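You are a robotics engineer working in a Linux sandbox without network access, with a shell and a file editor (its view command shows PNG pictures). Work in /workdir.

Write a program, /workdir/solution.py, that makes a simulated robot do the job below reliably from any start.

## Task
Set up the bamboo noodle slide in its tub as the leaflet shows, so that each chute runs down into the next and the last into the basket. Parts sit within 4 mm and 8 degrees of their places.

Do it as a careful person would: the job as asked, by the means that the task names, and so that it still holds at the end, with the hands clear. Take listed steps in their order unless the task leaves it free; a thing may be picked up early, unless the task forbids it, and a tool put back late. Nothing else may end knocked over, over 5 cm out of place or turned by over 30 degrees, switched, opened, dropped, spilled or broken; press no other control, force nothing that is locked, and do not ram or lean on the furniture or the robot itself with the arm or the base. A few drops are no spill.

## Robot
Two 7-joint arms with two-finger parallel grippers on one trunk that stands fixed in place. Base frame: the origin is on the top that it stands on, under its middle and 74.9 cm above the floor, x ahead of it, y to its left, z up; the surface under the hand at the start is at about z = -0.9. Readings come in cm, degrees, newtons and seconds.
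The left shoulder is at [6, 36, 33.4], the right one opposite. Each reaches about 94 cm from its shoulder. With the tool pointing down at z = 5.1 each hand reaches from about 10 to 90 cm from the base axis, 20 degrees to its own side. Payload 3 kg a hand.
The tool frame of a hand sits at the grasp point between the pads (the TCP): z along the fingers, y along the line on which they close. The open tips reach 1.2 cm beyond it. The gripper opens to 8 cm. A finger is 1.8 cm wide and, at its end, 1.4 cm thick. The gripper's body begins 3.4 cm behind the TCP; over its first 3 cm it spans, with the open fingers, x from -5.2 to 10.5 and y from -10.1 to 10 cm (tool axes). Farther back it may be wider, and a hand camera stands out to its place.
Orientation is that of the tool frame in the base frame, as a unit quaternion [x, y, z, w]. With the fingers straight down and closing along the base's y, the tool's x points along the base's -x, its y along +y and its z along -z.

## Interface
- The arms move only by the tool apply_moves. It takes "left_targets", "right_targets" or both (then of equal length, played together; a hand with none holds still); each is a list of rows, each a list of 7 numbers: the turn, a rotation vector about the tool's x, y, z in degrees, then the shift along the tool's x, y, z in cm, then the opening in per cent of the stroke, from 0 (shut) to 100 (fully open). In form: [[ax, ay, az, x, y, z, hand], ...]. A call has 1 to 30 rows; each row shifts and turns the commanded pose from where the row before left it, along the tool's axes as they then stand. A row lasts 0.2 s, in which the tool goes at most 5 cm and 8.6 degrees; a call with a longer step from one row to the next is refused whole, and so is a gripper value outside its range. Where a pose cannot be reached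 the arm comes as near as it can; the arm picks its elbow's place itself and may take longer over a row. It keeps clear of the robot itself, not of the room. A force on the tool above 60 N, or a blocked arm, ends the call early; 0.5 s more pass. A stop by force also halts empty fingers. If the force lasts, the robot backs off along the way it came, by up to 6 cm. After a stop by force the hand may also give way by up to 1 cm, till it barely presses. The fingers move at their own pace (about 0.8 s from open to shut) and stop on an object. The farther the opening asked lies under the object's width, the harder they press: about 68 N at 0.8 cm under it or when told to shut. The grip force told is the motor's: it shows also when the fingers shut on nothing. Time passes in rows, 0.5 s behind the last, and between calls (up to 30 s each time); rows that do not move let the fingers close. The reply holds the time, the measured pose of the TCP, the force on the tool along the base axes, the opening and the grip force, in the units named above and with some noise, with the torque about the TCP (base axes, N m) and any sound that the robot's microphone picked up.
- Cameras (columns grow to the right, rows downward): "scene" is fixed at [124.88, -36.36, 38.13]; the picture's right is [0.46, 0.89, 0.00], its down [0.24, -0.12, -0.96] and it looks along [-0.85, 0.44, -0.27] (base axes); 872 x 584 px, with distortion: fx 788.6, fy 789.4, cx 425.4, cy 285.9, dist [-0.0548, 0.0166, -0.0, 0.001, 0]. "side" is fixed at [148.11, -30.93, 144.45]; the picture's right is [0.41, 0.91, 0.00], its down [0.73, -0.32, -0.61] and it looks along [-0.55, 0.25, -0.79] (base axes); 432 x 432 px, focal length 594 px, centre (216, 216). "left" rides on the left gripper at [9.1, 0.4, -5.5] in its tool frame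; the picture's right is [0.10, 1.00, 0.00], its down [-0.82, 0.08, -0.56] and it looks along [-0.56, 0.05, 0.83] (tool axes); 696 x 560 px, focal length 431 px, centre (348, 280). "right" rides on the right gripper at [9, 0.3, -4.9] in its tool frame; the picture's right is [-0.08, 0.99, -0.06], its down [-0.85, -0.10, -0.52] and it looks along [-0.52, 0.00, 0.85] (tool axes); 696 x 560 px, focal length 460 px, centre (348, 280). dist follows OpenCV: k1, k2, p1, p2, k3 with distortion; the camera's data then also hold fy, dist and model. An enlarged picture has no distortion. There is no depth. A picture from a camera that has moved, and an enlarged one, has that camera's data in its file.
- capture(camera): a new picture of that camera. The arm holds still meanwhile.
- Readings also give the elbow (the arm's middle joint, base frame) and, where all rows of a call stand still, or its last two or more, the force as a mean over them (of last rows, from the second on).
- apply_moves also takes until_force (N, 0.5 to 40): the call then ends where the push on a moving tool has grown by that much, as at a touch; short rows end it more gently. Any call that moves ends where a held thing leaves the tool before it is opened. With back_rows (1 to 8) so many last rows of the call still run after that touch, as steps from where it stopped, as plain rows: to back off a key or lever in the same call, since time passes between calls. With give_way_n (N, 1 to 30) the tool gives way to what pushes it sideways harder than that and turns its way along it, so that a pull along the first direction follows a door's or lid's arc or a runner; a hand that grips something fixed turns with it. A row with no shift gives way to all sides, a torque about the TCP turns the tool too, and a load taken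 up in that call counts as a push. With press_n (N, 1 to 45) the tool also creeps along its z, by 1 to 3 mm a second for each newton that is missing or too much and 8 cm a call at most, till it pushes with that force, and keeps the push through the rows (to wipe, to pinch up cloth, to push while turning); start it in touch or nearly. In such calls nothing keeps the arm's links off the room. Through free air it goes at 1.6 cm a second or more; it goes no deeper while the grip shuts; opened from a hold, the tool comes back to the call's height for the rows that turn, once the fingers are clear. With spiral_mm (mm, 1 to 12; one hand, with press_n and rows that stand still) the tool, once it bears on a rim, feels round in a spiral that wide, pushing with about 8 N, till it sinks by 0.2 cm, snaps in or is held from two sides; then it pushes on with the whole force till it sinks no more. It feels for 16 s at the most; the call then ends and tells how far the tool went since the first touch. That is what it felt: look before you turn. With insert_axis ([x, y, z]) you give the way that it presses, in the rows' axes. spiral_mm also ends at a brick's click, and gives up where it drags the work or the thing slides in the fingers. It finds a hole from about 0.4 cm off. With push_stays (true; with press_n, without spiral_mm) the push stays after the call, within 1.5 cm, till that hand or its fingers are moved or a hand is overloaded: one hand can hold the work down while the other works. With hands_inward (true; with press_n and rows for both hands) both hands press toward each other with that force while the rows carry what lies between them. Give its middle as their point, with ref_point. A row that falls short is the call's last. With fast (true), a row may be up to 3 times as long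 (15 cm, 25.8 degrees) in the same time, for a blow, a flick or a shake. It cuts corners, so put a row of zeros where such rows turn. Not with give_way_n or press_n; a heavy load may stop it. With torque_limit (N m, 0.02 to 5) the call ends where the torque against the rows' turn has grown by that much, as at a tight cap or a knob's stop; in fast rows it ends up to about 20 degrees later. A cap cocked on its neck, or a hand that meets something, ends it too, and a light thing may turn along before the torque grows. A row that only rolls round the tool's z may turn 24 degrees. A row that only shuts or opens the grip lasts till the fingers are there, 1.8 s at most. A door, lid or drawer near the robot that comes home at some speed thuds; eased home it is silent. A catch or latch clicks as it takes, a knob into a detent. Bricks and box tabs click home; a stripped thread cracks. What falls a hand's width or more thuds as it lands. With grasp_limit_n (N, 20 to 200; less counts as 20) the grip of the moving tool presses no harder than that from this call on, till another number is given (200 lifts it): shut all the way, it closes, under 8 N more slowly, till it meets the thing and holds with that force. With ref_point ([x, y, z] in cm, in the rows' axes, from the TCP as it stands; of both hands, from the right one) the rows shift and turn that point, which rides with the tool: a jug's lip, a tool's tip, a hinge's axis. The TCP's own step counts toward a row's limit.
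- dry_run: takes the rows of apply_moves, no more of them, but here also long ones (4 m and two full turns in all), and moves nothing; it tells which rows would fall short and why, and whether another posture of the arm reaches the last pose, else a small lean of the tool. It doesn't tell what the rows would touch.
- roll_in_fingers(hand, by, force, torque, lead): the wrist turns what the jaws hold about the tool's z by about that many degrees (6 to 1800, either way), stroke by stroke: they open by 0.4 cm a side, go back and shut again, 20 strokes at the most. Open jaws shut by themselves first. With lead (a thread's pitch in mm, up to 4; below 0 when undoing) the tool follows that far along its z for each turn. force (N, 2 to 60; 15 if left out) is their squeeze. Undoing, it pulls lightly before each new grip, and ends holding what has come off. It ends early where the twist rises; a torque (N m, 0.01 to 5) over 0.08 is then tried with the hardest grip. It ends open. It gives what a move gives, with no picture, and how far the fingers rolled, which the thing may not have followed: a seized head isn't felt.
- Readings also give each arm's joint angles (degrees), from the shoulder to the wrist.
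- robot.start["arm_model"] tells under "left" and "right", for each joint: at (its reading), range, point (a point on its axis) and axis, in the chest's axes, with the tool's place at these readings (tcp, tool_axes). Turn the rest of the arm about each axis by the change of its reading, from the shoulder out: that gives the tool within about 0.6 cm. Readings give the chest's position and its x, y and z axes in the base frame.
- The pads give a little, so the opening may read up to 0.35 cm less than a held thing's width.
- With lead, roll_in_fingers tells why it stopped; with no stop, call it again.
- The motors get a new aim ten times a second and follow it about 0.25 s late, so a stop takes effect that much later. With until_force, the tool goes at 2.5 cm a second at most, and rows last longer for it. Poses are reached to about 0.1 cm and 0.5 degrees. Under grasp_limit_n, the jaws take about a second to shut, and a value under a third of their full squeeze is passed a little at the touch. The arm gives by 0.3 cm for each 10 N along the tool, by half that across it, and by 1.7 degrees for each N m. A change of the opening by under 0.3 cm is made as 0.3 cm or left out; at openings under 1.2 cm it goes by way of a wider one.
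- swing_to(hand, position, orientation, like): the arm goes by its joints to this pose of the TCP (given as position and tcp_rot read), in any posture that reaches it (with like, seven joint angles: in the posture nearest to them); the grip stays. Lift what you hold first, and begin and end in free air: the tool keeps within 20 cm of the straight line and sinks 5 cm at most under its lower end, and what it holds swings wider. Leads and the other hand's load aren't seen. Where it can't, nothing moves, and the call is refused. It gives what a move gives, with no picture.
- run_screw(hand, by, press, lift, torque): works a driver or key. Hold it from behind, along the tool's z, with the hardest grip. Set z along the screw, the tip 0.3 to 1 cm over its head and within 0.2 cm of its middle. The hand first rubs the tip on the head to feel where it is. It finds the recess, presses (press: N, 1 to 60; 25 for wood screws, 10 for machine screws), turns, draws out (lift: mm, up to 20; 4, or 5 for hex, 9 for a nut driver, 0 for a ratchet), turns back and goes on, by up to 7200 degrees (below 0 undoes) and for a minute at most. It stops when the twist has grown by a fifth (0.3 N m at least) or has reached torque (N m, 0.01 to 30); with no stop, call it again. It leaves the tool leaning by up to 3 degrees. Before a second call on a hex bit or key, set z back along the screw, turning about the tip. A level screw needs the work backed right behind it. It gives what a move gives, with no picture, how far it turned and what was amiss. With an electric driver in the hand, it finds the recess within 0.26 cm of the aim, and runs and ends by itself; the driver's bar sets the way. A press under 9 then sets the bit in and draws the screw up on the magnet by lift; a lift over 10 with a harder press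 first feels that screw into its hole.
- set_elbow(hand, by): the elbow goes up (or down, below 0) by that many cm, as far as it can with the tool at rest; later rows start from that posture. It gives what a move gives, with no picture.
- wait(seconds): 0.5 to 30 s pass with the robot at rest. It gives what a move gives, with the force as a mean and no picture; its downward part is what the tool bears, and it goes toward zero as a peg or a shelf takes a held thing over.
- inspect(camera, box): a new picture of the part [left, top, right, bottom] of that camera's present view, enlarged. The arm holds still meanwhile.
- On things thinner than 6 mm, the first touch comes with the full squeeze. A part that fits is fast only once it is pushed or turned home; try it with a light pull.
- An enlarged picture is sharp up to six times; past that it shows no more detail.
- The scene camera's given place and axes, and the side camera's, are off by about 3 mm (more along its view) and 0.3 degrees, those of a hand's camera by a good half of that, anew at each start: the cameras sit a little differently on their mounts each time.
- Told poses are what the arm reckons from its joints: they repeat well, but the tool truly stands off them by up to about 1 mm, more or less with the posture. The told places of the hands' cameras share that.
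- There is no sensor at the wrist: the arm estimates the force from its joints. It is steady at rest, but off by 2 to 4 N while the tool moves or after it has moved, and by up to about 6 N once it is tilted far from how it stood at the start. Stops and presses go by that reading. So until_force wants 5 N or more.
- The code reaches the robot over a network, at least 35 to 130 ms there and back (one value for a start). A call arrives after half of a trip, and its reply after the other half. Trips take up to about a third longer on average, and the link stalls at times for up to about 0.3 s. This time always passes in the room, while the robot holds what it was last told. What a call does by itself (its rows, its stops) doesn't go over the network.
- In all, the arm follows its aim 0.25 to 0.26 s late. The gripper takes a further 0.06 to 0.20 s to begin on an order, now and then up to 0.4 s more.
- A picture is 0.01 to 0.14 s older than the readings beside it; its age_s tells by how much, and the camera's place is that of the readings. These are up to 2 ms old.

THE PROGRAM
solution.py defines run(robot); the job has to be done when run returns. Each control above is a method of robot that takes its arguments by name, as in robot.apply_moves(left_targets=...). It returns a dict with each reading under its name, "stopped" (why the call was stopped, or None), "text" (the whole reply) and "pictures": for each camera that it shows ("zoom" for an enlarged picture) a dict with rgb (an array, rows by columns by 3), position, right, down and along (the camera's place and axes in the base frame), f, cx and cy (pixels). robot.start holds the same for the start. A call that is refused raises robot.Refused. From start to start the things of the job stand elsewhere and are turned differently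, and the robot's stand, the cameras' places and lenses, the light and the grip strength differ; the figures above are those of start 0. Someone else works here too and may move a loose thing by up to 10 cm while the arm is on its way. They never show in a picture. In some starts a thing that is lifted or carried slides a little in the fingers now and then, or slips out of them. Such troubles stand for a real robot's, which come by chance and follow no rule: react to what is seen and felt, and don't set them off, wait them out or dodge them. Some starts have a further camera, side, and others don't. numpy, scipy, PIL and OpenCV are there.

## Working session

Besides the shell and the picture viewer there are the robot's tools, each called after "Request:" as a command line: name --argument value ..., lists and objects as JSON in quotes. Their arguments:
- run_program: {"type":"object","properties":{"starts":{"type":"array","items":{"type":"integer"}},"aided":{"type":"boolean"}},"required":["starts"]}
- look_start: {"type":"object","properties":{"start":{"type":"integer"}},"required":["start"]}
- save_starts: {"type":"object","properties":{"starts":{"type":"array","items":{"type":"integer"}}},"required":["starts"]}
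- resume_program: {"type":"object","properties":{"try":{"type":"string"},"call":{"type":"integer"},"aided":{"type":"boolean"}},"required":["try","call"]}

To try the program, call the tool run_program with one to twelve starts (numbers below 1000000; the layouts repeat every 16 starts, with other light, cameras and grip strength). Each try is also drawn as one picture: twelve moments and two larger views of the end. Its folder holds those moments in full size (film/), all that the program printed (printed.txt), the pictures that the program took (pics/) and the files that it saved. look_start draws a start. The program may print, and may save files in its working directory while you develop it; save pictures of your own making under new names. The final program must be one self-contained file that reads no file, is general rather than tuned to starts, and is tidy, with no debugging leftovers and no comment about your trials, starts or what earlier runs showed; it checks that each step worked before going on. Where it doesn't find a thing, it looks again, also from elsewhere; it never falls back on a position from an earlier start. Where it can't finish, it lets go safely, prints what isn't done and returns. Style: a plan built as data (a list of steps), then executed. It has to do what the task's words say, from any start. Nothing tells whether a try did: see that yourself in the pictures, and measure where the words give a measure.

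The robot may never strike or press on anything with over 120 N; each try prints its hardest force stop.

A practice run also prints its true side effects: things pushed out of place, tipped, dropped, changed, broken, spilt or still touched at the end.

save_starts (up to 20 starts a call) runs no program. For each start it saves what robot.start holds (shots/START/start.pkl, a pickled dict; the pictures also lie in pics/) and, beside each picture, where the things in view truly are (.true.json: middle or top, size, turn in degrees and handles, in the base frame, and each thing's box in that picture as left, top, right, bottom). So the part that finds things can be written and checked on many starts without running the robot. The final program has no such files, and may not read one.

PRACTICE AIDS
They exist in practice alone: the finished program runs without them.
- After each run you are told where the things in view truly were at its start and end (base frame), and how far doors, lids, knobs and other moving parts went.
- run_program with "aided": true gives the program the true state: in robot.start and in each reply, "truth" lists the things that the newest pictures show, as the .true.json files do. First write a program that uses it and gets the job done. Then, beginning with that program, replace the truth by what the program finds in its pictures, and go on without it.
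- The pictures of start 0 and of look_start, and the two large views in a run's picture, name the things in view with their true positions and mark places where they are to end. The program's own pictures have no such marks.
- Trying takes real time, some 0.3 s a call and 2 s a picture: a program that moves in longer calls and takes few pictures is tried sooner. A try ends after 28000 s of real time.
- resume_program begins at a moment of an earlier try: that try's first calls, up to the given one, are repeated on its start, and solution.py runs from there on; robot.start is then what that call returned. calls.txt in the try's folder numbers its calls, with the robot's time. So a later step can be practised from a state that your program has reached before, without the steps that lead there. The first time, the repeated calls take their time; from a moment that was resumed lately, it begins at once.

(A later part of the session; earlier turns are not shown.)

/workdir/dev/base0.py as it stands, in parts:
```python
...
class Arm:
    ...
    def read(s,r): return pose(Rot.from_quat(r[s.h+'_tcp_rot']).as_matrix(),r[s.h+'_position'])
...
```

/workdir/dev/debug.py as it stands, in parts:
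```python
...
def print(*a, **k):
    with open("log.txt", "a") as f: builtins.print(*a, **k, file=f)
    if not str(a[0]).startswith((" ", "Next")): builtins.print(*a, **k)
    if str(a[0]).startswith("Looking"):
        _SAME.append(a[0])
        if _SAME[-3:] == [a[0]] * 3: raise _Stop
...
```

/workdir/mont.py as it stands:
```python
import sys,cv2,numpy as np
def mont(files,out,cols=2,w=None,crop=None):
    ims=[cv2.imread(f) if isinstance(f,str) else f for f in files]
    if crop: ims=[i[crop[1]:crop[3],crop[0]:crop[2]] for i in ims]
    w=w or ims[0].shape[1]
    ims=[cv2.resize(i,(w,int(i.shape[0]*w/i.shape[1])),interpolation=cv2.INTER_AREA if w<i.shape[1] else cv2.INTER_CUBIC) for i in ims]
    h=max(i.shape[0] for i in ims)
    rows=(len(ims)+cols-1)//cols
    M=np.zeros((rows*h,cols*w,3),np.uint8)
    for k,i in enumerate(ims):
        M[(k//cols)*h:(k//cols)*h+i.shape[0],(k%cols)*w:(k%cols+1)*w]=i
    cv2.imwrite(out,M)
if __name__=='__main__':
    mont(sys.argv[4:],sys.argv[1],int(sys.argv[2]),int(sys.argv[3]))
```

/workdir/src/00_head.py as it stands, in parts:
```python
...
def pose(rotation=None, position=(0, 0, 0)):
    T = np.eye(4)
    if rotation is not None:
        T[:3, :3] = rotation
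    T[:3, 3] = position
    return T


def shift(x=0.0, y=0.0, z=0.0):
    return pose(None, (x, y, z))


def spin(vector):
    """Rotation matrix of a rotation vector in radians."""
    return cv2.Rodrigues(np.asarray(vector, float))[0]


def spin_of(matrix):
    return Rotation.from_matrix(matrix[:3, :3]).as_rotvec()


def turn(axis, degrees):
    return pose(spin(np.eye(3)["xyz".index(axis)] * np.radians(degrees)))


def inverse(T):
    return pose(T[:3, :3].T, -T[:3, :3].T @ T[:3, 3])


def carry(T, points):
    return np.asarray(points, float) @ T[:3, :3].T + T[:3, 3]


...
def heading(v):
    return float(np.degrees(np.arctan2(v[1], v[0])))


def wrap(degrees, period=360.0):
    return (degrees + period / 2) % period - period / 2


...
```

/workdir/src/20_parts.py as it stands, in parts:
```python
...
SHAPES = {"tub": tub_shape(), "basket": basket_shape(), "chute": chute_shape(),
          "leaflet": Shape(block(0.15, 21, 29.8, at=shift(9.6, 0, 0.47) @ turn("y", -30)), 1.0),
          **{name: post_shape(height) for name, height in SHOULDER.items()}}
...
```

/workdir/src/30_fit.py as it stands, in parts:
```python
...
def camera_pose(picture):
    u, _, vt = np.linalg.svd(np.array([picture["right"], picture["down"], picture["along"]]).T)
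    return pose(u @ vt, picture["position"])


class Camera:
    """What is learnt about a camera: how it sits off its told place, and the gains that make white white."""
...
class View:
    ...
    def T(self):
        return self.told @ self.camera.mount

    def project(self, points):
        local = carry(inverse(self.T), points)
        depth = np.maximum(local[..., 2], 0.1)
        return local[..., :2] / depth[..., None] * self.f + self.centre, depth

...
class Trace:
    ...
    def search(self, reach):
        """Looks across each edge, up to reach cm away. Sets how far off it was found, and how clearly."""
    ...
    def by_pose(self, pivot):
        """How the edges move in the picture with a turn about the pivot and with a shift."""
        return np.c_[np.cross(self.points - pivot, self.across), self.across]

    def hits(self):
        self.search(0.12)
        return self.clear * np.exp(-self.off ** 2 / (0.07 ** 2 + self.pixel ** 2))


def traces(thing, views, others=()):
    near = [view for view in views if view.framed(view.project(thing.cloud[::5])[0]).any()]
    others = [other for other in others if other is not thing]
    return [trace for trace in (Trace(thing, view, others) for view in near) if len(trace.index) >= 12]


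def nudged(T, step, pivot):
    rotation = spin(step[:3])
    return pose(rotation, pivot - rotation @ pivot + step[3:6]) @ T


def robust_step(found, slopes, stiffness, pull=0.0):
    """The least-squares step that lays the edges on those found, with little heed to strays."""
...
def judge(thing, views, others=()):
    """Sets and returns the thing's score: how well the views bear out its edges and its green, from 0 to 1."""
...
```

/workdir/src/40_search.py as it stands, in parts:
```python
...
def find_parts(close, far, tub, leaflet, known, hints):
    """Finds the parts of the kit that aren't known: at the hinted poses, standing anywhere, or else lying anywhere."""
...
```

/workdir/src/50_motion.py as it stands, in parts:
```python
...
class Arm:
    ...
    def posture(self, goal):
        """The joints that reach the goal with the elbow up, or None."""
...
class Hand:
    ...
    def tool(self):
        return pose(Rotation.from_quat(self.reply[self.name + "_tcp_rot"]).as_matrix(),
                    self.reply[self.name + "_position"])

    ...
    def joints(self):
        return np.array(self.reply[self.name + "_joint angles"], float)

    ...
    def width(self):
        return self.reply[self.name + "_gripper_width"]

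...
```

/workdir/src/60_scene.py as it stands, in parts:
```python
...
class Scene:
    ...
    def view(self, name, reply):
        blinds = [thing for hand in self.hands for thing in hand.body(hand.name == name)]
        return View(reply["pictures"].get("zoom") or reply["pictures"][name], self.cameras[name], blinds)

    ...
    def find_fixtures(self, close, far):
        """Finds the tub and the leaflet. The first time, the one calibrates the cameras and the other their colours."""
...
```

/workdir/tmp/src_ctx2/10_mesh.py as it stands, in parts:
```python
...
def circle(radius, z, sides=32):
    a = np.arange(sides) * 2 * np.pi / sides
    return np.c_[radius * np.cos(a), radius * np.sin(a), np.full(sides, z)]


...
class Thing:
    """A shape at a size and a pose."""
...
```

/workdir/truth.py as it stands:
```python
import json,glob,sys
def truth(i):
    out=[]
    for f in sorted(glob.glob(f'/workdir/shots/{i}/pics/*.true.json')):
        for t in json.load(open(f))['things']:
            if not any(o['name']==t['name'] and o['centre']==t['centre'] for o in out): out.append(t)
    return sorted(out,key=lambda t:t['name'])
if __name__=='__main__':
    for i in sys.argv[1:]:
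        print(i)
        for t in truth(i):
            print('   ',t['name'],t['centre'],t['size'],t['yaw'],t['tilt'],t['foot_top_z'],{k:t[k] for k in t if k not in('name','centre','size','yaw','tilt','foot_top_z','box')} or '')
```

```bash
cd /workdir && cat dev/t_search.py; ls dev shots; cat runs/011_start40/printed.txt | tail -5; ls runs/011_start40/pics | head -40 | tr '\n' ' '
```

```text
import pickle,sys,time,glob
sys.path.insert(0,'/workdir')
exec(''.join(open(f).read() for f in sorted(glob.glob('/workdir/src/*.py'))))
from mont import mont
from truth import truth
np.set_printoptions(suppress=True,linewidth=200,precision=2)
def debug(*a): pass
def draw(view,things,scale=1):
    im=cv2.resize(view.rgb[...,::-1].clip(0,255).astype('u1'),None,fx=scale,fy=scale,interpolation=cv2.INTER_CUBIC)
    for th in things:
        for t in traces(th,[view],[o for o in things if o is not th]):
            h=t.hits()
            for p,x in zip(view.project(t.points)[0],h): cv2.circle(im,tuple(int(v) for v in ((p+.5)*scale-.5)*16),20,(0,0,255) if x<.4 else (255,255,0),-1,cv2.LINE_AA,4)
    return im
def load(n):
    st,log=pickle.load(open(f'/workdir/runs/008_start{n}/survey.pkl','rb'))
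    class Fake: start=st
    sc=Scene(Fake()); views=[]
    for c,p,r in log:
        for h,x in zip(sc.hands,r): h.reply=x
        views.append(sc.view(c,{'pictures':{c:p}}))
    return sc,views
STARTS=[0,17,2,3,20,5,6,23,9,13,30,47]
def near(th,n):
    x=min(truth(n),key=lambda x:np.linalg.norm(np.array(x['centre'])-th.middle))
    per={'basket':1,'chute':360,'tub':360}.get(th.kind,90)
    return f"{th.kind[:3]} {th.score:.2f} {np.linalg.norm(th.middle-x['centre']):.2f}/{wrap(heading(th.T[:3,0])-x['yaw'],per):.0f}"
if __name__=='__main__':
  for n in map(int,sys.argv[1:]) if sys.argv[1:] else STARTS:
    sc,views=load(n)
    t=time.time()
    close,far=views[:12],views[12:]
    ok=sc.find_fixtures(close,far)
    parts=find_parts(close,far,sc.tub,sc.leaflet,[],[])
    print(n,ok,round(time.time()-t),'leaf %.2f'%sc.leaflet.score,' | '.join(near(p,n) for p in [sc.tub]+parts),flush=True)
    pickle.dump(([(p.kind,p.T,p.size) for p in [sc.tub,sc.leaflet]+parts],{k:(c.mount,c.gains) for k,c in sc.cameras.items()}),open(f'tmp/found{n}.pkl','wb'))
dev:
base0.py
basket.py
basket2.py
debug.py
dims.json
dims.py
dims_fit.json
kin0.py
sim.py
survey_run.py
t3.py
t_boards.py
t_hand.py
t_search.py
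t_search2.py
tally.py
why.py

shots:
0
1
10
11
12
13
14
15
16
17
18
19
2
20
21
22
23
24
25
26
27
28
29
3
30
31
37
4
45
46
47
5
6
7
8
9
Looking again: stopped in row 30 (left hand): the held thing left the tool; the commanded pose is now the measured one.
Looking again: its part is not to be seen.
Looking again: its part is not to be seen.
Looking again: its part is not to be seen.
GAVE UP
000_left.json 000_left.png 000_right.json 000_right.png 000_scene.json 000_scene.png 000_side.json 000_side.png 010_left.json 010_left.png 014_left.json 014_left.png 017_left.json 017_left.png 021_left.json 021_left.png 025_left.json 025_left.png 029_left.json 029_left.png 038_right.json 038_right.png 042_right.json 042_right.png 045_right.json 045_right.png 049_right.json 049_right.png 053_right.json 053_right.png 057_right.json 057_right.png 062_zoom.json 062_zoom.png 068_right.json 068_right.png 069_zoom.json 069_zoom.png 070_zoom.json 070_zoom.png 
```

Request:
save_starts --starts '[32,33,34,36,37,38,39,40,41,42,44,45]'

```text
shots/32: start.pkl, pics/000_scene.true.json, pics/000_right.true.json, pics/000_left.true.json, pics/000_side.true.json
shots/33: start.pkl, pics/000_scene.true.json, pics/000_right.true.json, pics/000_left.true.json, pics/000_side.true.json
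shots/34: start.pkl, pics/000_scene.true.json, pics/000_right.true.json, pics/000_left.true.json, pics/000_side.true.json
shots/36: start.pkl, pics/000_scene.true.json, pics/000_right.true.json, pics/000_left.true.json, pics/000_side.true.json
shots/37: start.pkl, pics/000_scene.true.json, pics/000_right.true.json, pics/000_left.true.json, pics/000_side.true.json
shots/38: start.pkl, pics/000_scene.true.json, pics/000_right.true.json, pics/000_left.true.json, pics/000_side.true.json
shots/39: start.pkl, pics/000_scene.true.json, pics/000_right.true.json, pics/000_left.true.json, pics/000_side.true.json
shots/40: start.pkl, pics/000_scene.true.json, pics/000_right.true.json, pics/000_left.true.json, pics/000_side.true.json
shots/41: start.pkl, pics/000_scene.true.json, pics/000_right.true.json, pics/000_left.true.json, pics/000_side.true.json
shots/42: start.pkl, pics/000_scene.true.json, pics/000_right.true.json, pics/000_left.true.json, pics/000_side.true.json
shots/44: start.pkl, pics/000_scene.true.json, pics/000_right.true.json, pics/000_left.true.json, pics/000_side.true.json
shots/45: start.pkl, pics/000_scene.true.json, pics/000_right.true.json, pics/000_left.true.json, pics/000_side.true.json
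```

```bash
cd /workdir && cat runs/011_start40/pics/062_zoom.json; echo; head -70 runs/011_start40/calls.txt | cut -c1-120 | tail -15
cat > dev/lr.py <<'EOF'
"""load surveys from a run's pics"""
import pickle,sys,time,glob,json,os,re
sys.path.insert(0,'/workdir')
exec(''.join(open(f).read() for f in sorted(glob.glob(os.environ.get('SRC','/workdir/src')+'/*.py'))))
from mont import mont
from truth import truth
np.set_printoptions(suppress=True,linewidth=200,precision=2)
def debug(*a): pass
def draw(view,things,scale=1):
    im=cv2.resize(view.rgb[...,::-1].clip(0,255).astype('u1'),None,fx=scale,fy=scale,interpolation=cv2.INTER_CUBIC)
    for th in things:
        for t in traces(th,[view],[o for o in things if o is not th]):
            h=t.hits()
            for p,x in zip(view.project(t.points)[0],h): cv2.circle(im,tuple(int(v) for v in ((p+.5)*scale-.5)*16),20,(0,0,255) if x<.4 else (255,255,0),-1,cv2.LINE_AA,4)
    return im
def pic(f):
    d=json.load(open(f)); d['rgb']=cv2.imread(f[:-5]+'.png')[...,::-1].copy(); return d
def scene_of(run):
    n=int(run.split('start')[-1])
    class Fake: start=pickle.load(open(f'/workdir/shots/{n}/start.pkl','rb'))
    return Scene(Fake()),n
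def put(h,T,w=2.0):
    h.reply={h.name+'_position':T[:3,3],h.name+'_tcp_rot':Rotation.from_matrix(T[:3,:3]).as_quat(),h.name+'_gripper_width':w,h.name+'_joint angles':h.arm.posture(T)}
    if h.reply[h.name+'_joint angles'] is None: h.reply[h.name+'_joint angles']=h.arm.posture(h.home)
    h.aim=T
def view_of(sc,f,w=2.0):
    p=pic(f); c=f[:-5].split('_')[-1]; c='scene' if c=='zoom' else c
    for h in sc.hands: put(h,camera_pose(p)@inverse(h.eye) if h.name==c else h.home,w)
    return sc.view(c,{'pictures':{c:p}})
def files(run):
    return sorted((f for f in glob.glob(f'/workdir/runs/{run}/pics/*.json') if '/000_' not in f),key=lambda f:int(os.path.basename(f).split('_')[0]))
def surveys(run):
    """lists of files: runs of >=6 hand pictures and the zoom after them"""
    out,cur=[],[]
    for f in files(run):
        if f.endswith('zoom.json'):
            if len(cur)>=6: out.append(cur+[f])
            cur=[]
        else: cur.append(f)
    return out
def load(run,k=0):
    sc,n=scene_of(run)
    return sc,[view_of(sc,f) for f in surveys(run)[k]],n
def true_of(th,n): return min(truth(n),key=lambda x:np.linalg.norm(np.array(x['centre'])-th.middle))
def near(th,n):
    x=true_of(th,n)
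    per={'basket':1,'chute':360,'tub':360}.get(th.kind,90)
    return f"{th.kind[:3]} {th.score:.2f} {np.linalg.norm(th.middle-x['centre']):.2f}/{wrap(heading(th.T[:3,0])-x['yaw'],per):.0f}"
RUNS=[f'011_start{n}' for n in (32,33,34,36,37,38,39,40,41,42,44,45)]+[f'008_start{n}' for n in [0,17,2,3,20,5,6,23,9,13,30,47]]
EOF
cat > dev/t_cal.py <<'EOF'
exec(open('/workdir/dev/lr.py').read())
for run in sys.argv[1:]:
    sc,views,n=load(run); t=time.time()
    close,far=views[:-1],views[-1:]
    ok=sc.find_fixtures(close,far)
    parts=find_parts(close,far,sc.tub,sc.leaflet,[],[])
    print(n,len(close),ok,round(time.time()-t),'tub err',sc.tub.middle-true_of(sc.tub,n)['centre'],'size %.3f/%.3f'%(sc.tub.size,true_of(sc.tub,n)['size'][0]/27),'far %.2f close %.2f'%(judge(sc.tub,far,parts),judge(sc.tub,close,parts)),'leaf %.2f'%sc.leaflet.score,' | '.join(near(p,n) for p in parts),flush=True)
    pickle.dump(([(p.kind,p.T,p.size) for p in [sc.tub,sc.leaflet]+parts],{k:(c.mount,c.gains) for k,c in sc.cameras.items()}),open(f'tmp/found_{run}.pkl','wb'))
EOF
export OMP_NUM_THREADS=1 OPENBLAS_NUM_THREADS=1
(python3 dev/t_cal.py 011_start{32,33,34,36,37,38} > tmp/a.txt 2>&1 &
python3 dev/t_cal.py 011_start{39,40,41,42,44,45} > tmp/b.txt 2>&1 ; wait); cat tmp/a.txt tmp/b.txt
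```

```text
{"position": [101.95, -81.81, 39.78], "right": [0.772, 0.6357, 0.0], "down": [0.1733, -0.2105, -0.9621], "along": [-0.6116, 0.7427, -0.2727], "f": 790.9, "cx": 422.7, "cy": 304.6, "age_s": 0.057}
56 128.9 s apply_moves
57 129.9 s apply_moves
58 130.8 s apply_moves
59 131.8 s apply_moves
60 135.3 s apply_moves
61 135.4 s capture
62 135.5 s inspect
63 136.7 s apply_moves
64 138.3 s apply_moves
65 138.6 s dry_run
66 142.8 s apply_moves
67 142.8 s capture
68 142.9 s inspect
69 145.2 s apply_moves
70 146.2 s apply_moves
32 12 True 29 tub err [-0.11 -0.09  0.14] size 0.982/0.985 far 0.88 close 0.74 leaf 0.60 chu 0.65 0.18/-1 | chu 0.65 0.23/-0 | bas 0.58 0.27/0 | chu 0.57 0.25/0 | tal 0.54 0.22/-2 | med 0.54 0.19/0 | sho 0.53 0.22/1
33 12 True 38 tub err [-0.12 -0.    0.07] size 0.956/0.959 far 0.76 close 0.66 leaf 0.56 chu 0.63 0.12/-0 | chu 0.63 0.08/-0 | chu 0.62 0.11/-0 | bas 0.54 0.08/-0 | sho 0.50 0.14/-0 | med 0.47 0.09/-2 | tal 0.45 0.19/12
34 12 True 24 tub err [ 0.01 -0.01  0.02] size 1.002/1.004 far 0.76 close 0.86 leaf 0.75 bas 0.74 0.09/-0 | chu 0.74 0.06/-0 | tal 0.71 0.08/1 | chu 0.67 0.02/-0 | med 0.67 0.03/0 | sho 0.62 0.04/-1 | chu 0.60 0.06/0
36 12 True 28 tub err [0.04 0.02 0.02] size 0.966/0.967 far 0.78 close 0.85 leaf 0.61 chu 0.76 0.13/-0 | chu 0.72 0.12/-0 | chu 0.71 0.14/-1 | bas 0.67 0.09/-0 | sho 0.66 0.08/1 | tal 0.66 0.11/0 | med 0.64 0.06/2
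37 12 True 37 tub err [-0.05  0.12 -0.07] size 0.979/0.978 far 0.77 close 0.82 leaf 0.63 chu 0.77 0.19/0 | chu 0.70 0.17/-0 | chu 0.69 0.15/-0 | bas 0.65 0.22/-0 | tal 0.58 0.14/-1 | med 0.59 0.12/-3 | sho 0.48 0.18/3
38 12 True 43 tub err [ 0.13 -0.09 -0.03] size 0.998/1.000 far 0.75 close 0.79 leaf 0.71 chu 0.66 0.22/-0 | chu 0.63 0.16/0 | chu 0.62 0.09/0 | bas 0.59 0.18/-0 | tal 0.58 0.16/-4 | med 0.51 0.09/5 | sho 0.46 0.14/-6
39 12 True 22 tub err [ 0.01 -0.03 -0.08] size 1.039/1.041 far 0.88 close 0.86 leaf 0.72 tal 0.76 0.05/0 | bas 0.76 0.09/-0 | chu 0.71 0.06/0 | med 0.70 0.11/0 | chu 0.69 0.05/0 | chu 0.68 0.06/-0 | sho 0.66 0.10/0
40 12 True 36 tub err [ 0.28 -0.07 -0.1 ] size 0.951/0.948 far 0.72 close 0.74 leaf 0.56 tal 0.76 0.25/3 | med 0.72 0.25/-2 | bas 0.69 0.27/-0 | sho 0.63 0.17/1 | chu 0.52 0.28/0 | chu 0.52 0.29/1 | chu 0.47 0.31/0
41 12 True 24 tub err [ 0.04  0.14 -0.06] size 1.074/1.078 far 0.86 close 0.83 leaf 0.69 tal 0.77 0.12/-2 | bas 0.70 0.09/0 | sho 0.67 0.07/2 | chu 0.66 0.17/-1 | med 0.72 0.17/1 | chu 0.64 0.08/0 | chu 0.63 0.13/-1
42 12 True 39 tub err [ 0.05 -0.39  0.11] size 0.989/0.993 far 0.73 close 0.69 leaf 0.53 tal 0.76 0.22/1 | bas 0.63 0.37/-0 | med 0.63 0.28/2 | sho 0.56 0.36/-3 | chu 0.45 0.41/2
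44 12 True 37 tub err [-0.09  0.05  0.03] size 1.021/1.022 far 0.85 close 0.79 leaf 0.69 chu 0.75 0.12/-0 | chu 0.72 0.12/0 | chu 0.68 0.11/0 | bas 0.58 0.13/-0 | tal 0.56 0.06/0 | sho 0.55 0.07/4 | med 0.50 0.04/-4
45 12 True 35 tub err [-0.04  0.08  0.08] size 1.010/1.011 far 0.76 close 0.88 leaf 0.69 chu 0.74 0.07/-0 | chu 0.73 0.11/-0 | bas 0.70 0.04/-0 | tal 0.67 0.10/-2 | med 0.70 0.07/-0 | sho 0.57 0.08/-2 | chu 0.74 0.11/-0
```

```bash
cd /workdir && cat > dev/t_perview.py <<'EOF'
exec(open('/workdir/dev/lr.py').read())
for run in sys.argv[1:]:
    sc,views,n=load(run)
    raw,cams=pickle.load(open(f'tmp/found_{run}.pkl','rb'))
    things=[Thing(k,SHAPES[k],T,s) for k,T,s in raw]
    size=true_of(things[0],n)['size'][0]/27
    tr=[]
    for x in truth(n):
        nm=x['name']
        kind=next((k for k in ('tub','chute','basket','tall','medium','short') if k in nm),None)
        print(nm,x['centre'],x['size'],x['yaw'],x['tilt'])
    for th in things:
        if th.kind=='leaflet': continue
        x=true_of(th,n); th.size=size
        th.T=turn('z',x['yaw']); th.T=shift(*np.array(x['centre'])-th.middle)@th.T
        tr.append(th)
    for v,f in zip(views,surveys(run)[0]):
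        v.rgb*=cams[v.camera.name][1]
        c=Camera(v.camera.name); v.camera=c
        # camera only
        stiffness=np.r_[[3e4]*3,[9.]*3]; pull=np.zeros(6)
        for reach in (.6,.4,.3,.2,.15,.1):
            found=[t for th in tr for t in traces(th,[v],things)]
            for _ in range(3 if found else 0):
                sl=[]
                for t in found:
                    eye=t.search(reach).view.T
                    sl.append(-t.by_pose(eye[:3,3])@np.kron(np.eye(2),eye[:3,:3]))
                st=robust_step(found,sl,stiffness,pull); pull-=st
                c.mount=c.mount@pose(spin(st[:3]),st[3:])
        print(c.name,'age',pic(f)['age_s'],'rot',np.degrees(spin_of(c.mount)),'pos',c.mount[:3,3],'at 50',carry(c.mount,[0,0,50])-[0,0,50],sum(len(t.index) for t in found),' '.join('%s %.2f'%(t.thing.kind[:3],t.hits().mean()) for t in found))
EOF
export OMP_NUM_THREADS=1 OPENBLAS_NUM_THREADS=1
python3 dev/t_perview.py 011_start{40,42,33} | grep -E "age|tub|leaf"
```

```text
noodle slide leaflet [22.3, -0.7, 13.3] [42.0, 19.3, 26.5] 95.0 0
noodle tub [49.2, 1.2, 1.5] [25.6, 22.8, 3.0] 112.0 0
left age 0.036 rot [-0.12  0.11  0.02] pos [-0.04 -0.05 -0.02] at 50 [ 0.05  0.05 -0.02] 2135 tub 0.88 med 0.58 bas 0.75 sho 0.61 chu 0.79 chu 0.80
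left age 0.047 rot [ 0.05 -0.09  0.  ] pos [ 0.11 -0.06  0.  ] at 50 [ 0.03 -0.1   0.  ] 2370 tub 0.88 tal 0.68 med 0.60 sho 0.72 chu 0.75 chu 0.77 chu 0.80
left age 0.037 rot [0.34 0.11 0.04] pos [0.01 0.17 0.03] at 50 [ 0.1  -0.12  0.03] 1521 tub 0.88 chu 0.85 chu 0.80 chu 0.84
left age 0.026 rot [ 0.28  0.04 -0.03] pos [0.09 0.18 0.04] at 50 [ 0.12 -0.07  0.04] 1091 tub 0.78 chu 0.86 chu 0.73 chu 0.68
left age 0.017 rot [-0.22 -0.07  0.08] pos [ 0.13 -0.29  0.05] at 50 [ 0.07 -0.1   0.05] 1100 tub 0.85 chu 0.75 chu 0.78 chu 0.64
left age 0.041 rot [-0.1   0.09  0.16] pos [-0.05 -0.1  -0.01] at 50 [ 0.03 -0.02 -0.01] 1083 tub 0.79 chu 0.72 chu 0.73 chu 0.84
right age 0.015 rot [-0.34  0.28  0.24] pos [0.16 0.07 0.04] at 50 [0.4  0.37 0.04] 1830 tub 0.89 tal 0.75 med 0.70 chu 0.78 chu 0.71 chu 0.88
right age 0.039 rot [0.21 0.08 0.08] pos [ 0.42  0.13 -0.07] at 50 [ 0.49 -0.06 -0.07] 2547 tub 0.88 tal 0.69 med 0.63 bas 0.71 sho 0.74 chu 0.77 chu 0.82 chu 0.87
right age 0.02 rot [-0.16 -0.23  0.06] pos [ 0.32 -0.24 -0.11] at 50 [ 0.11 -0.09 -0.11] 2171 tub 0.90 tal 0.66 med 0.58 bas 0.70 sho 0.58 chu 0.88
right age 0.022 rot [-0.21 -0.19 -0.04] pos [ 0.27 -0.23 -0.2 ] at 50 [ 0.1  -0.05 -0.2 ] 1671 tub 0.85 tal 0.69 med 0.61 bas 0.67 sho 0.60
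right age 0.013 rot [ 0.03 -0.06  0.07] pos [ 0.39 -0.01 -0.17] at 50 [ 0.34 -0.04 -0.17] 1462 tub 0.89 tal 0.63 med 0.58 bas 0.86 sho 0.56
right age 0.037 rot [-0.11  0.12  0.11] pos [ 0.29  0.14 -0.13] at 50 [ 0.39  0.24 -0.13] 1650 tub 0.80 tal 0.64 med 0.59 bas 0.74 sho 0.56
scene age 0.057 rot [ 0.01 -0.01  0.04] pos [ 0.39 -0.38 -0.6 ] at 50 [ 0.38 -0.38 -0.6 ] 2986 tub 0.78 tal 0.73 med 0.69 bas 0.77 sho 0.72 chu 0.40 chu 0.43 chu 0.77
noodle slide leaflet [23.3, 6.2, 12.8] [42.0, 19.3, 26.5] 80.0 0
noodle tub [49.1, -4.2, 1.1] [26.8, 23.8, 3.2] 87.0 0
left age 0.024 rot [-0.1   0.09 -0.04] pos [-0.03 -0.33 -0.3 ] at 50 [ 0.05 -0.24 -0.3 ] 1235 tub 0.86 bas 0.79 med 0.56 chu 0.85
left age 0.037 rot [-0.03  0.    0.03] pos [ 0.1 -0.4 -0.3] at 50 [ 0.1  -0.37 -0.3 ] 974 tub 0.90 bas 0.81 med 0.78 chu 0.72
left age 0.027 rot [-0.01 -0.21 -0.02] pos [ 0.36 -0.35 -0.3 ] at 50 [ 0.18 -0.34 -0.3 ] 806 tub 0.89 chu 0.69
left age 0.053 rot [ 0.24 -0.15  0.33] pos [ 0.19 -0.13 -0.4 ] at 50 [ 0.06 -0.34 -0.4 ] 359 chu 0.80
left age 0.05 rot [ 0.25 -0.05  0.48] pos [ 0.15 -0.01 -0.35] at 50 [ 0.1  -0.22 -0.35] 291 chu 0.74
left age 0.032 rot [0.43 0.37 0.3 ] pos [-0.22  0.15 -0.55] at 50 [ 0.1  -0.23 -0.55] 389 tub 0.86 chu 0.74
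right age 0.037 rot [-0.06  0.21 -0.42] pos [-0.03  0.04 -0.02] at 50 [ 0.15  0.1  -0.03] 884 tub 0.90 bas 0.77 med 0.85 chu 0.79
right age 0.037 rot [ 0.18  0.73 -0.23] pos [ 0.14 -0.01 -0.02] at 50 [ 0.78 -0.17 -0.03] 1739 tub 0.87 tal 0.64 bas 0.72 med 0.65 sho 0.54 chu 0.82
right age 0.046 rot [ 0.41  0.36 -0.18] pos [ 0.16 -0.22 -0.1 ] at 50 [ 0.47 -0.58 -0.1 ] 1928 tub 0.86 tal 0.70 bas 0.60 med 0.62 sho 0.62 chu 0.83
right age 0.036 rot [ 0.3   0.63 -0.21] pos [-0.04 -0.24 -0.07] at 50 [ 0.51 -0.5  -0.07] 1801 tub 0.83 tal 0.68 bas 0.66 med 0.62 sho 0.57
right age 0.045 rot [ 0.2   0.54 -0.31] pos [ 0.16  0.   -0.03] at 50 [ 0.64 -0.18 -0.03] 1757 tub 0.92 tal 0.63 bas 0.65 med 0.55 sho 0.42
right age 0.032 rot [ 0.09  0.24 -0.45] pos [-0.02  0.01 -0.05] at 50 [ 0.18 -0.07 -0.05] 1628 tub 0.83 tal 0.66 bas 0.71 med 0.60 sho 0.56
scene age 0.066 rot [0.31 0.07 0.36] pos [-0.08  0.53 -0.27] at 50 [-0.02  0.26 -0.27] 2253 tub 0.77 tal 0.75 bas 0.76 med 0.68 sho 0.66 chu 0.67
noodle tub [50.4, 5.3, 1.4] [25.9, 23.0, 3.1] 72.0 0
left age 0.04 rot [-0.05  0.1  -0.06] pos [ 0.04 -0.12 -0.19] at 50 [ 0.12 -0.07 -0.19] 1643 tub 0.83 chu 0.82 chu 0.77 bas 0.74 sho 0.59 med 0.65
left age 0.021 rot [-0.2   0.33 -0.1 ] pos [-0.19 -0.09 -0.17] at 50 [ 0.1   0.08 -0.17] 2241 tub 0.84 chu 0.89 chu 0.83 chu 0.70 bas 0.63 sho 0.69 med 0.64 tal 0.67
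left age 0.033 rot [-0.09 -0.02 -0.18] pos [ 0.03 -0.01 -0.21] at 50 [ 0.01  0.06 -0.21] 1557 tub 0.81 chu 0.86 chu 0.77 chu 0.59 med 0.73
left age 0.053 rot [-0.06  0.08 -0.14] pos [-0.06 -0.02 -0.16] at 50 [ 0.01  0.03 -0.16] 1104 tub 0.81 chu 0.75 chu 0.74 chu 0.74
left age 0.046 rot [-0.02  0.13 -0.04] pos [-0.02  0.1  -0.17] at 50 [ 0.09  0.11 -0.17] 825 tub 0.82 chu 0.74 chu 0.81 chu 0.90
left age 0.023 rot [-0.04  0.01 -0.03] pos [ 0.15 -0.05 -0.12] at 50 [ 0.16 -0.01 -0.12] 1166 tub 0.87 chu 0.93 chu 0.84 chu 0.82
right age 0.041 rot [ 0.45 -0.15 -0.01] pos [ 0.31 -0.08 -0.26] at 50 [ 0.18 -0.47 -0.26] 1879 tub 0.77 chu 0.80 chu 0.80 chu 0.72 sho 0.72 med 0.58 tal 0.68
right age 0.033 rot [-0.09 -0.51 -0.02] pos [ 0.16 -0.16 -0.17] at 50 [-0.29 -0.08 -0.17] 2065 tub 0.77 chu 0.87 chu 0.68 bas 0.71 sho 0.58 med 0.58 tal 0.63
right age 0.049 rot [-0.15  0.12 -0.02] pos [-0.02  0.05 -0.12] at 50 [ 0.09  0.19 -0.12] 1876 tub 0.79 bas 0.65 sho 0.64 med 0.57 tal 0.61
right age 0.038 rot [-0.17  0.04  0.06] pos [ 0.02 -0.05 -0.09] at 50 [ 0.05  0.1  -0.09] 1518 tub 0.83 bas 0.69 sho 0.50 med 0.53 tal 0.61
right age 0.019 rot [-0.03 -0.4   0.06] pos [ 0.17 -0.15 -0.2 ] at 50 [-0.18 -0.12 -0.2 ] 1664 tub 0.83 bas 0.70 sho 0.46 med 0.57 tal 0.61
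right age 0.048 rot [ 0.31  0.02 -0.1 ] pos [ 0.1  -0.02 -0.28] at 50 [ 0.12 -0.29 -0.28] 1451 tub 0.84 bas 0.66 sho 0.53 med 0.53 tal 0.59
scene age 0.076 rot [ 0.07  0.17 -0.14] pos [0.07 0.28 0.02] at 50 [0.22 0.22 0.02] 2966 tub 0.68 chu 0.70 chu 0.62 chu 0.64 bas 0.72 sho 0.71 med 0.66 tal 0.72
```

```bash
cd /workdir && cat > dev/t_perview2.py <<'EOF'
exec(open('/workdir/dev/lr.py').read())
for run in sys.argv[1:]:
    sc,views,n=load(run)
    raw,cams=pickle.load(open(f'tmp/found_{run}.pkl','rb'))
    things=[Thing(k,SHAPES[k],T,s) for k,T,s in raw]
    size=true_of(things[0],n)['size'][0]/27
    tr=[]
    for th in things:
        if th.kind=='leaflet': continue
        x=true_of(th,n); th.size=size
        th.T=turn('z',x['yaw']); th.T=shift(*np.array(x['centre'])-th.middle)@th.T
        tr.append(th)
    for v in views: v.rgb*=cams[v.camera.name][1]; v.told0=v.told
    for name in ('left','right'):
      vs=[v for v in views if v.camera.name==name]; c=vs[0].camera
      for mode,extra in (('mount',[1e12]*6),('+tilt',[3e4]*3+[1e12]*3),('+shift',[1e12]*3+[9]*3),('both',[3e4]*3+[30]*3)):
        c.mount=np.eye(4); W=np.zeros(6)
        for v in vs: v.told=v.told0
        stiffness=np.r_[[3e4]*3,[9.]*3,extra]; pull=np.zeros(12)
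        for reach in (.6,.4,.3,.2,.15,.1):
            found=[t for th in tr for t in traces(th,vs,things)]
            for _ in range(2):
                sl=[]
                for t in found:
                    eye=t.search(reach).view.T
                    sl.append(np.hstack([-t.by_pose(eye[:3,3])@np.kron(np.eye(2),eye[:3,:3]),-t.by_pose(eye[:3,3])]))
                st=robust_step(found,sl,stiffness,pull); pull-=st
                c.mount=c.mount@pose(spin(st[:3]),st[3:6]); W+=st[6:]
                for v in vs: v.told=nudged(v.told0,W,v.told0[:3,3])
        print(n,name,mode,'score %.3f'%np.concatenate([t.hits() for t in found]).mean(),'rot',np.degrees(spin_of(c.mount)),'pos',c.mount[:3,3],'W',np.degrees(W[:3]),W[3:],flush=True)
EOF
export OMP_NUM_THREADS=1 OPENBLAS_NUM_THREADS=1
(python3 dev/t_perview2.py 011_start{32,33,38,37} > tmp/a.txt 2>&1 &
python3 dev/t_perview2.py 011_start{40,41,42,44} > tmp/b.txt 2>&1 ; wait); cat tmp/a.txt tmp/b.txt
```

```text
32 left mount score 0.432 rot [ 0.68 -0.1  -0.03] pos [0.05 0.56 0.43] W [ 0. -0. -0.] [ 0.  0. -0.]
32 left +tilt score 0.614 rot [ 0.15 -0.23 -0.26] pos [ 0.23 -0.03  0.42] W [ 0.06 -0.19 -0.31] [-0.  0. -0.]
32 left +shift score 0.600 rot [ 0.25 -0.24  0.06] pos [0.16 0.06 0.32] W [-0. -0. -0.] [ 0.17  0.07 -0.07]
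32 left both score 0.616 rot [ 0.13 -0.18 -0.25] pos [ 0.18 -0.05  0.38] W [-0.04 -0.18 -0.3 ] [ 0.01  0.1  -0.02]
32 right mount score 0.533 rot [ 0.12 -0.21  0.33] pos [ 0.11  0.08 -0.22] W [ 0. -0. -0.] [ 0.  0. -0.]
32 right +tilt score 0.661 rot [ 0.27 -0.09  0.13] pos [ 0.02  0.16 -0.03] W [ 0.12 -0.05 -0.2 ] [-0.  0. -0.]
32 right +shift score 0.647 rot [ 0.2  -0.06  0.33] pos [-0.07  0.14 -0.11] W [ 0. -0. -0.] [ 0.03  0.12 -0.03]
32 right both score 0.660 rot [ 0.26 -0.09  0.13] pos [ 0.02  0.17 -0.05] W [ 0.11 -0.05 -0.2 ] [-0.    0.01 -0.02]
33 left mount score 0.676 rot [ 0.09  0.11 -0.14] pos [-0.03  0.13 -0.21] W [ 0. -0. -0.] [ 0.  0. -0.]
33 left +tilt score 0.762 rot [-0.06  0.05 -0.13] pos [ 0.03 -0.05 -0.15] W [ 0.01 -0.09 -0.03] [-0. -0. -0.]
33 left +shift score 0.763 rot [-0.09  0.12 -0.09] pos [-0.04 -0.05 -0.28] W [ 0. -0. -0.] [ 0.07  0.01 -0.13]
33 left both score 0.765 rot [-0.08  0.11 -0.13] pos [-0.02 -0.04 -0.27] W [ 0.02 -0.08 -0.03] [-0.   -0.   -0.12]
33 right mount score 0.331 rot [ 0.65 -0.67  0.03] pos [ 0.52  0.57 -0.1 ] W [-0. -0.  0.] [ 0. -0.  0.]
33 right +tilt score 0.549 rot [-0.12 -0.15  0.41] pos [ 0.11 -0.16 -0.21] W [-0.24 -0.12  0.61] [-0. -0. -0.]
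33 right +shift score 0.501 rot [ 0.01 -0.27 -0.17] pos [ 0.35 -0.11 -0.35] W [-0. -0.  0.] [ 0.18 -0.28 -0.18]
33 right both score 0.555 rot [-0.07 -0.23  0.43] pos [ 0.19 -0.11 -0.25] W [-0.11 -0.23  0.64] [-0.09 -0.12 -0.04]
38 left mount score 0.463 rot [-0.07  0.14  0.05] pos [ 0.09 -0.05  0.31] W [0. 0. 0.] [-0.  0.  0.]
38 left +tilt score 0.609 rot [-0.13 -0.   -0.04] pos [ 0.16 -0.05  0.2 ] W [0.1  0.14 0.05] [-0.  0.  0.]
38 left +shift score 0.618 rot [-0.09  0.02 -0.09] pos [ 0.14 -0.03  0.26] W [ 0. -0.  0.] [-0.13  0.1   0.07]
38 left both score 0.620 rot [-0.05  0.   -0.05] pos [0.15 0.   0.29] W [ 0.03 -0.08  0.04] [-0.2   0.07  0.09]
38 right mount score 0.534 rot [-0.13 -0.12 -0.09] pos [ 0.12 -0.09 -0.07] W [ 0. -0. -0.] [ 0.  0. -0.]
38 right +tilt score 0.573 rot [ 0.03 -0.13  0.04] pos [ 0.06  0.02 -0.01] W [ 0.1  -0.02  0.13] [-0.  0.  0.]
38 right +shift score 0.571 rot [-0.01 -0.08 -0.09] pos [ 0.06 -0.01 -0.01] W [ 0. -0.  0.] [0.02 0.07 0.03]
38 right both score 0.575 rot [ 0.01 -0.13  0.04] pos [ 0.06 -0.01  0.01] W [ 0.06 -0.06  0.13] [-0.03  0.03  0.04]
37 left mount score 0.585 rot [-0.28 -0.17 -0.28] pos [-0.   -0.14 -0.39] W [-0. -0.  0.] [ 0. -0. -0.]
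37 left +tilt score 0.707 rot [-0.16 -0.11 -0.22] pos [-0.05 -0.05 -0.21] W [-0.13 -0.03  0.01] [-0.  0. -0.]
37 left +shift score 0.700 rot [-0.21 -0.18 -0.24] pos [ 0.02 -0.09 -0.2 ] W [-0. -0.  0.] [ 0.03 -0.13 -0.  ]
37 left both score 0.707 rot [-0.16 -0.1  -0.21] pos [-0.06 -0.04 -0.23] W [-0.14 -0.04  0.01] [-0.01  0.01 -0.02]
37 right mount score 0.497 rot [ 0.34 -0.24  0.13] pos [0.49 0.35 0.05] W [-0. -0.  0.] [ 0. -0.  0.]
37 right +tilt score 0.648 rot [-0.   -0.07  0.23] pos [ 0.35  0.01 -0.02] W [-0.11 -0.14  0.2 ] [ 0. -0.  0.]
37 right +shift score 0.633 rot [ 0.11 -0.06  0.03] pos [0.39 0.08 0.06] W [-0. -0.  0.] [ 0.13 -0.11  0.07]
37 right both score 0.650 rot [ 0.01 -0.05  0.25] pos [ 0.33 -0.02  0.09] W [-0.1  -0.11  0.22] [ 0.03 -0.01  0.11]
40 left mount score 0.663 rot [-0.23  0.08  0.09] pos [-0.01 -0.28 -0.01] W [-0.  0.  0.] [-0. -0.  0.]
40 left +tilt score 0.750 rot [ 0.01  0.14 -0.06] pos [-0.03 -0.03  0.01] W [-0.05  0.08 -0.09] [0. 0. 0.]
40 left +shift score 0.739 rot [-0.01  0.11  0.02] pos [-0.02 -0.06  0.02] W [-0.  0. -0.] [-0.07 -0.04  0.02]
40 left both score 0.758 rot [ 0.09  0.18 -0.04] pos [-0.06  0.03  0.04] W [-0.17  0.09 -0.08] [0.01 0.12 0.02]
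40 right mount score 0.424 rot [-0.03 -0.02  0.11] pos [ 0.46 -0.06 -0.05] W [-0.  0. -0.] [-0. -0.  0.]
40 right +tilt score 0.636 rot [-0.08 -0.1  -0.02] pos [ 0.38  0.05 -0.1 ] W [ 0.06  0.28 -0.14] [-0.  0.  0.]
40 right +shift score 0.639 rot [-0.06 -0.02  0.12] pos [0.28 0.05 0.02] W [-0.  0. -0.] [-0.25  0.08  0.11]
40 right both score 0.652 rot [-0.09  0.03  0.04] pos [0.25 0.02 0.01] W [-0.12  0.21 -0.1 ] [-0.07  0.18  0.1 ]
41 left mount score 0.565 rot [-0.4  -0.24  0.02] pos [ 0.02 -0.5  -0.24] W [-0.  0.  0.] [-0. -0.  0.]
41 left +tilt score 0.728 rot [-0.02 -0.1  -0.07] pos [-0.07 -0.11 -0.26] W [-0.13  0.09  0.01] [-0. -0.  0.]
41 left +shift score 0.734 rot [-0.07 -0.14 -0.1 ] pos [-0.02 -0.17 -0.2 ] W [-0.  0.  0.] [-0.09 -0.13  0.07]
41 left both score 0.735 rot [-0.05 -0.14 -0.05] pos [-0.04 -0.15 -0.2 ] W [-0.01  0.03  0.04] [-0.05 -0.12  0.08]
41 right mount score 0.553 rot [ 0.15  0.11 -0.06] pos [-0.03  0.42 -0.08] W [-0. -0.  0.] [ 0. -0.  0.]
41 right +tilt score 0.640 rot [-0.04  0.15  0.05] pos [-0.06  0.25 -0.09] W [-0.11  0.    0.1 ] [ 0. -0.  0.]
41 right +shift score 0.642 rot [ 0.    0.15 -0.05] pos [-0.03  0.26 -0.02] W [-0. -0.  0.] [ 0.01 -0.1   0.07]
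41 right both score 0.643 rot [-0.02  0.14  0.02] pos [-0.04  0.24 -0.03] W [-0.04  0.    0.08] [ 0.   -0.07  0.07]
42 left mount score 0.692 rot [-0.08  0.05  0.11] pos [ 0.06 -0.39 -0.31] W [0. 0. 0.] [-0.  0.  0.]
42 left +tilt score 0.774 rot [ 0.06  0.11 -0.01] pos [ 0.03 -0.24 -0.35] W [-0.    0.09 -0.03] [-0.  0.  0.]
42 left +shift score 0.776 rot [0.06 0.13 0.03] pos [-0.   -0.24 -0.33] W [-0.  0. -0.] [-0.07 -0.    0.02]
42 left both score 0.775 rot [ 0.08  0.11 -0.01] pos [ 0.03 -0.24 -0.32] W [-0.02  0.06 -0.04] [-0.02  0.01  0.03]
42 right mount score 0.332 rot [-0.43  0.63 -0.02] pos [-0.25 -0.62  0.45] W [ 0. -0. -0.] [0. 0. 0.]
42 right +tilt score 0.563 rot [ 0.34  0.51 -0.67] pos [ 0.08 -0.02  0.12] W [ 0.31 -0.04 -0.59] [ 0.  0. -0.]
42 right +shift score 0.543 rot [ 0.15  0.56 -0.05] pos [-0.14 -0.06 -0.11] W [ 0.  0. -0.] [-0.01  0.34 -0.19]
42 right both score 0.576 rot [ 0.18  0.55 -0.55] pos [ 0.02 -0.08 -0.08] W [ 0.17  0.25 -0.5 ] [ 0.22  0.14 -0.15]
44 left mount score 0.686 rot [ 0.2  -0.11 -0.16] pos [ 0.11 -0.07 -0.25] W [-0. -0. -0.] [ 0. -0. -0.]
44 left +tilt score 0.725 rot [ 0.19 -0.03 -0.15] pos [ 0.03 -0.11 -0.24] W [-0.02 -0.06  0.  ] [-0.  0. -0.]
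44 left +shift score 0.724 rot [ 0.19 -0.04 -0.16] pos [ 0.04 -0.09 -0.31] W [-0. -0.  0.] [ 0.04 -0.01 -0.08]
44 left both score 0.728 rot [ 0.21 -0.   -0.14] pos [ 0.01 -0.08 -0.29] W [-0.05 -0.15  0.  ] [-0.08  0.04 -0.06]
44 right mount score 0.408 rot [ 0.05 -0.13  0.26] pos [ 0.1  -0.02  0.03] W [-0. -0.  0.] [ 0. -0. -0.]
44 right +tilt score 0.573 rot [-0.2   0.03  0.27] pos [-0.02 -0.29  0.04] W [-0.12 -0.2   0.17] [-0.  0. -0.]
44 right +shift score 0.545 rot [-0.03  0.04  0.1 ] pos [ 0.01 -0.14  0.05] W [-0. -0.  0.] [ 0.19 -0.11 -0.03]
44 right both score 0.576 rot [-0.21  0.02  0.26] pos [-0.01 -0.29  0.02] W [-0.12 -0.26  0.17] [-0.06  0.   -0.02]
```

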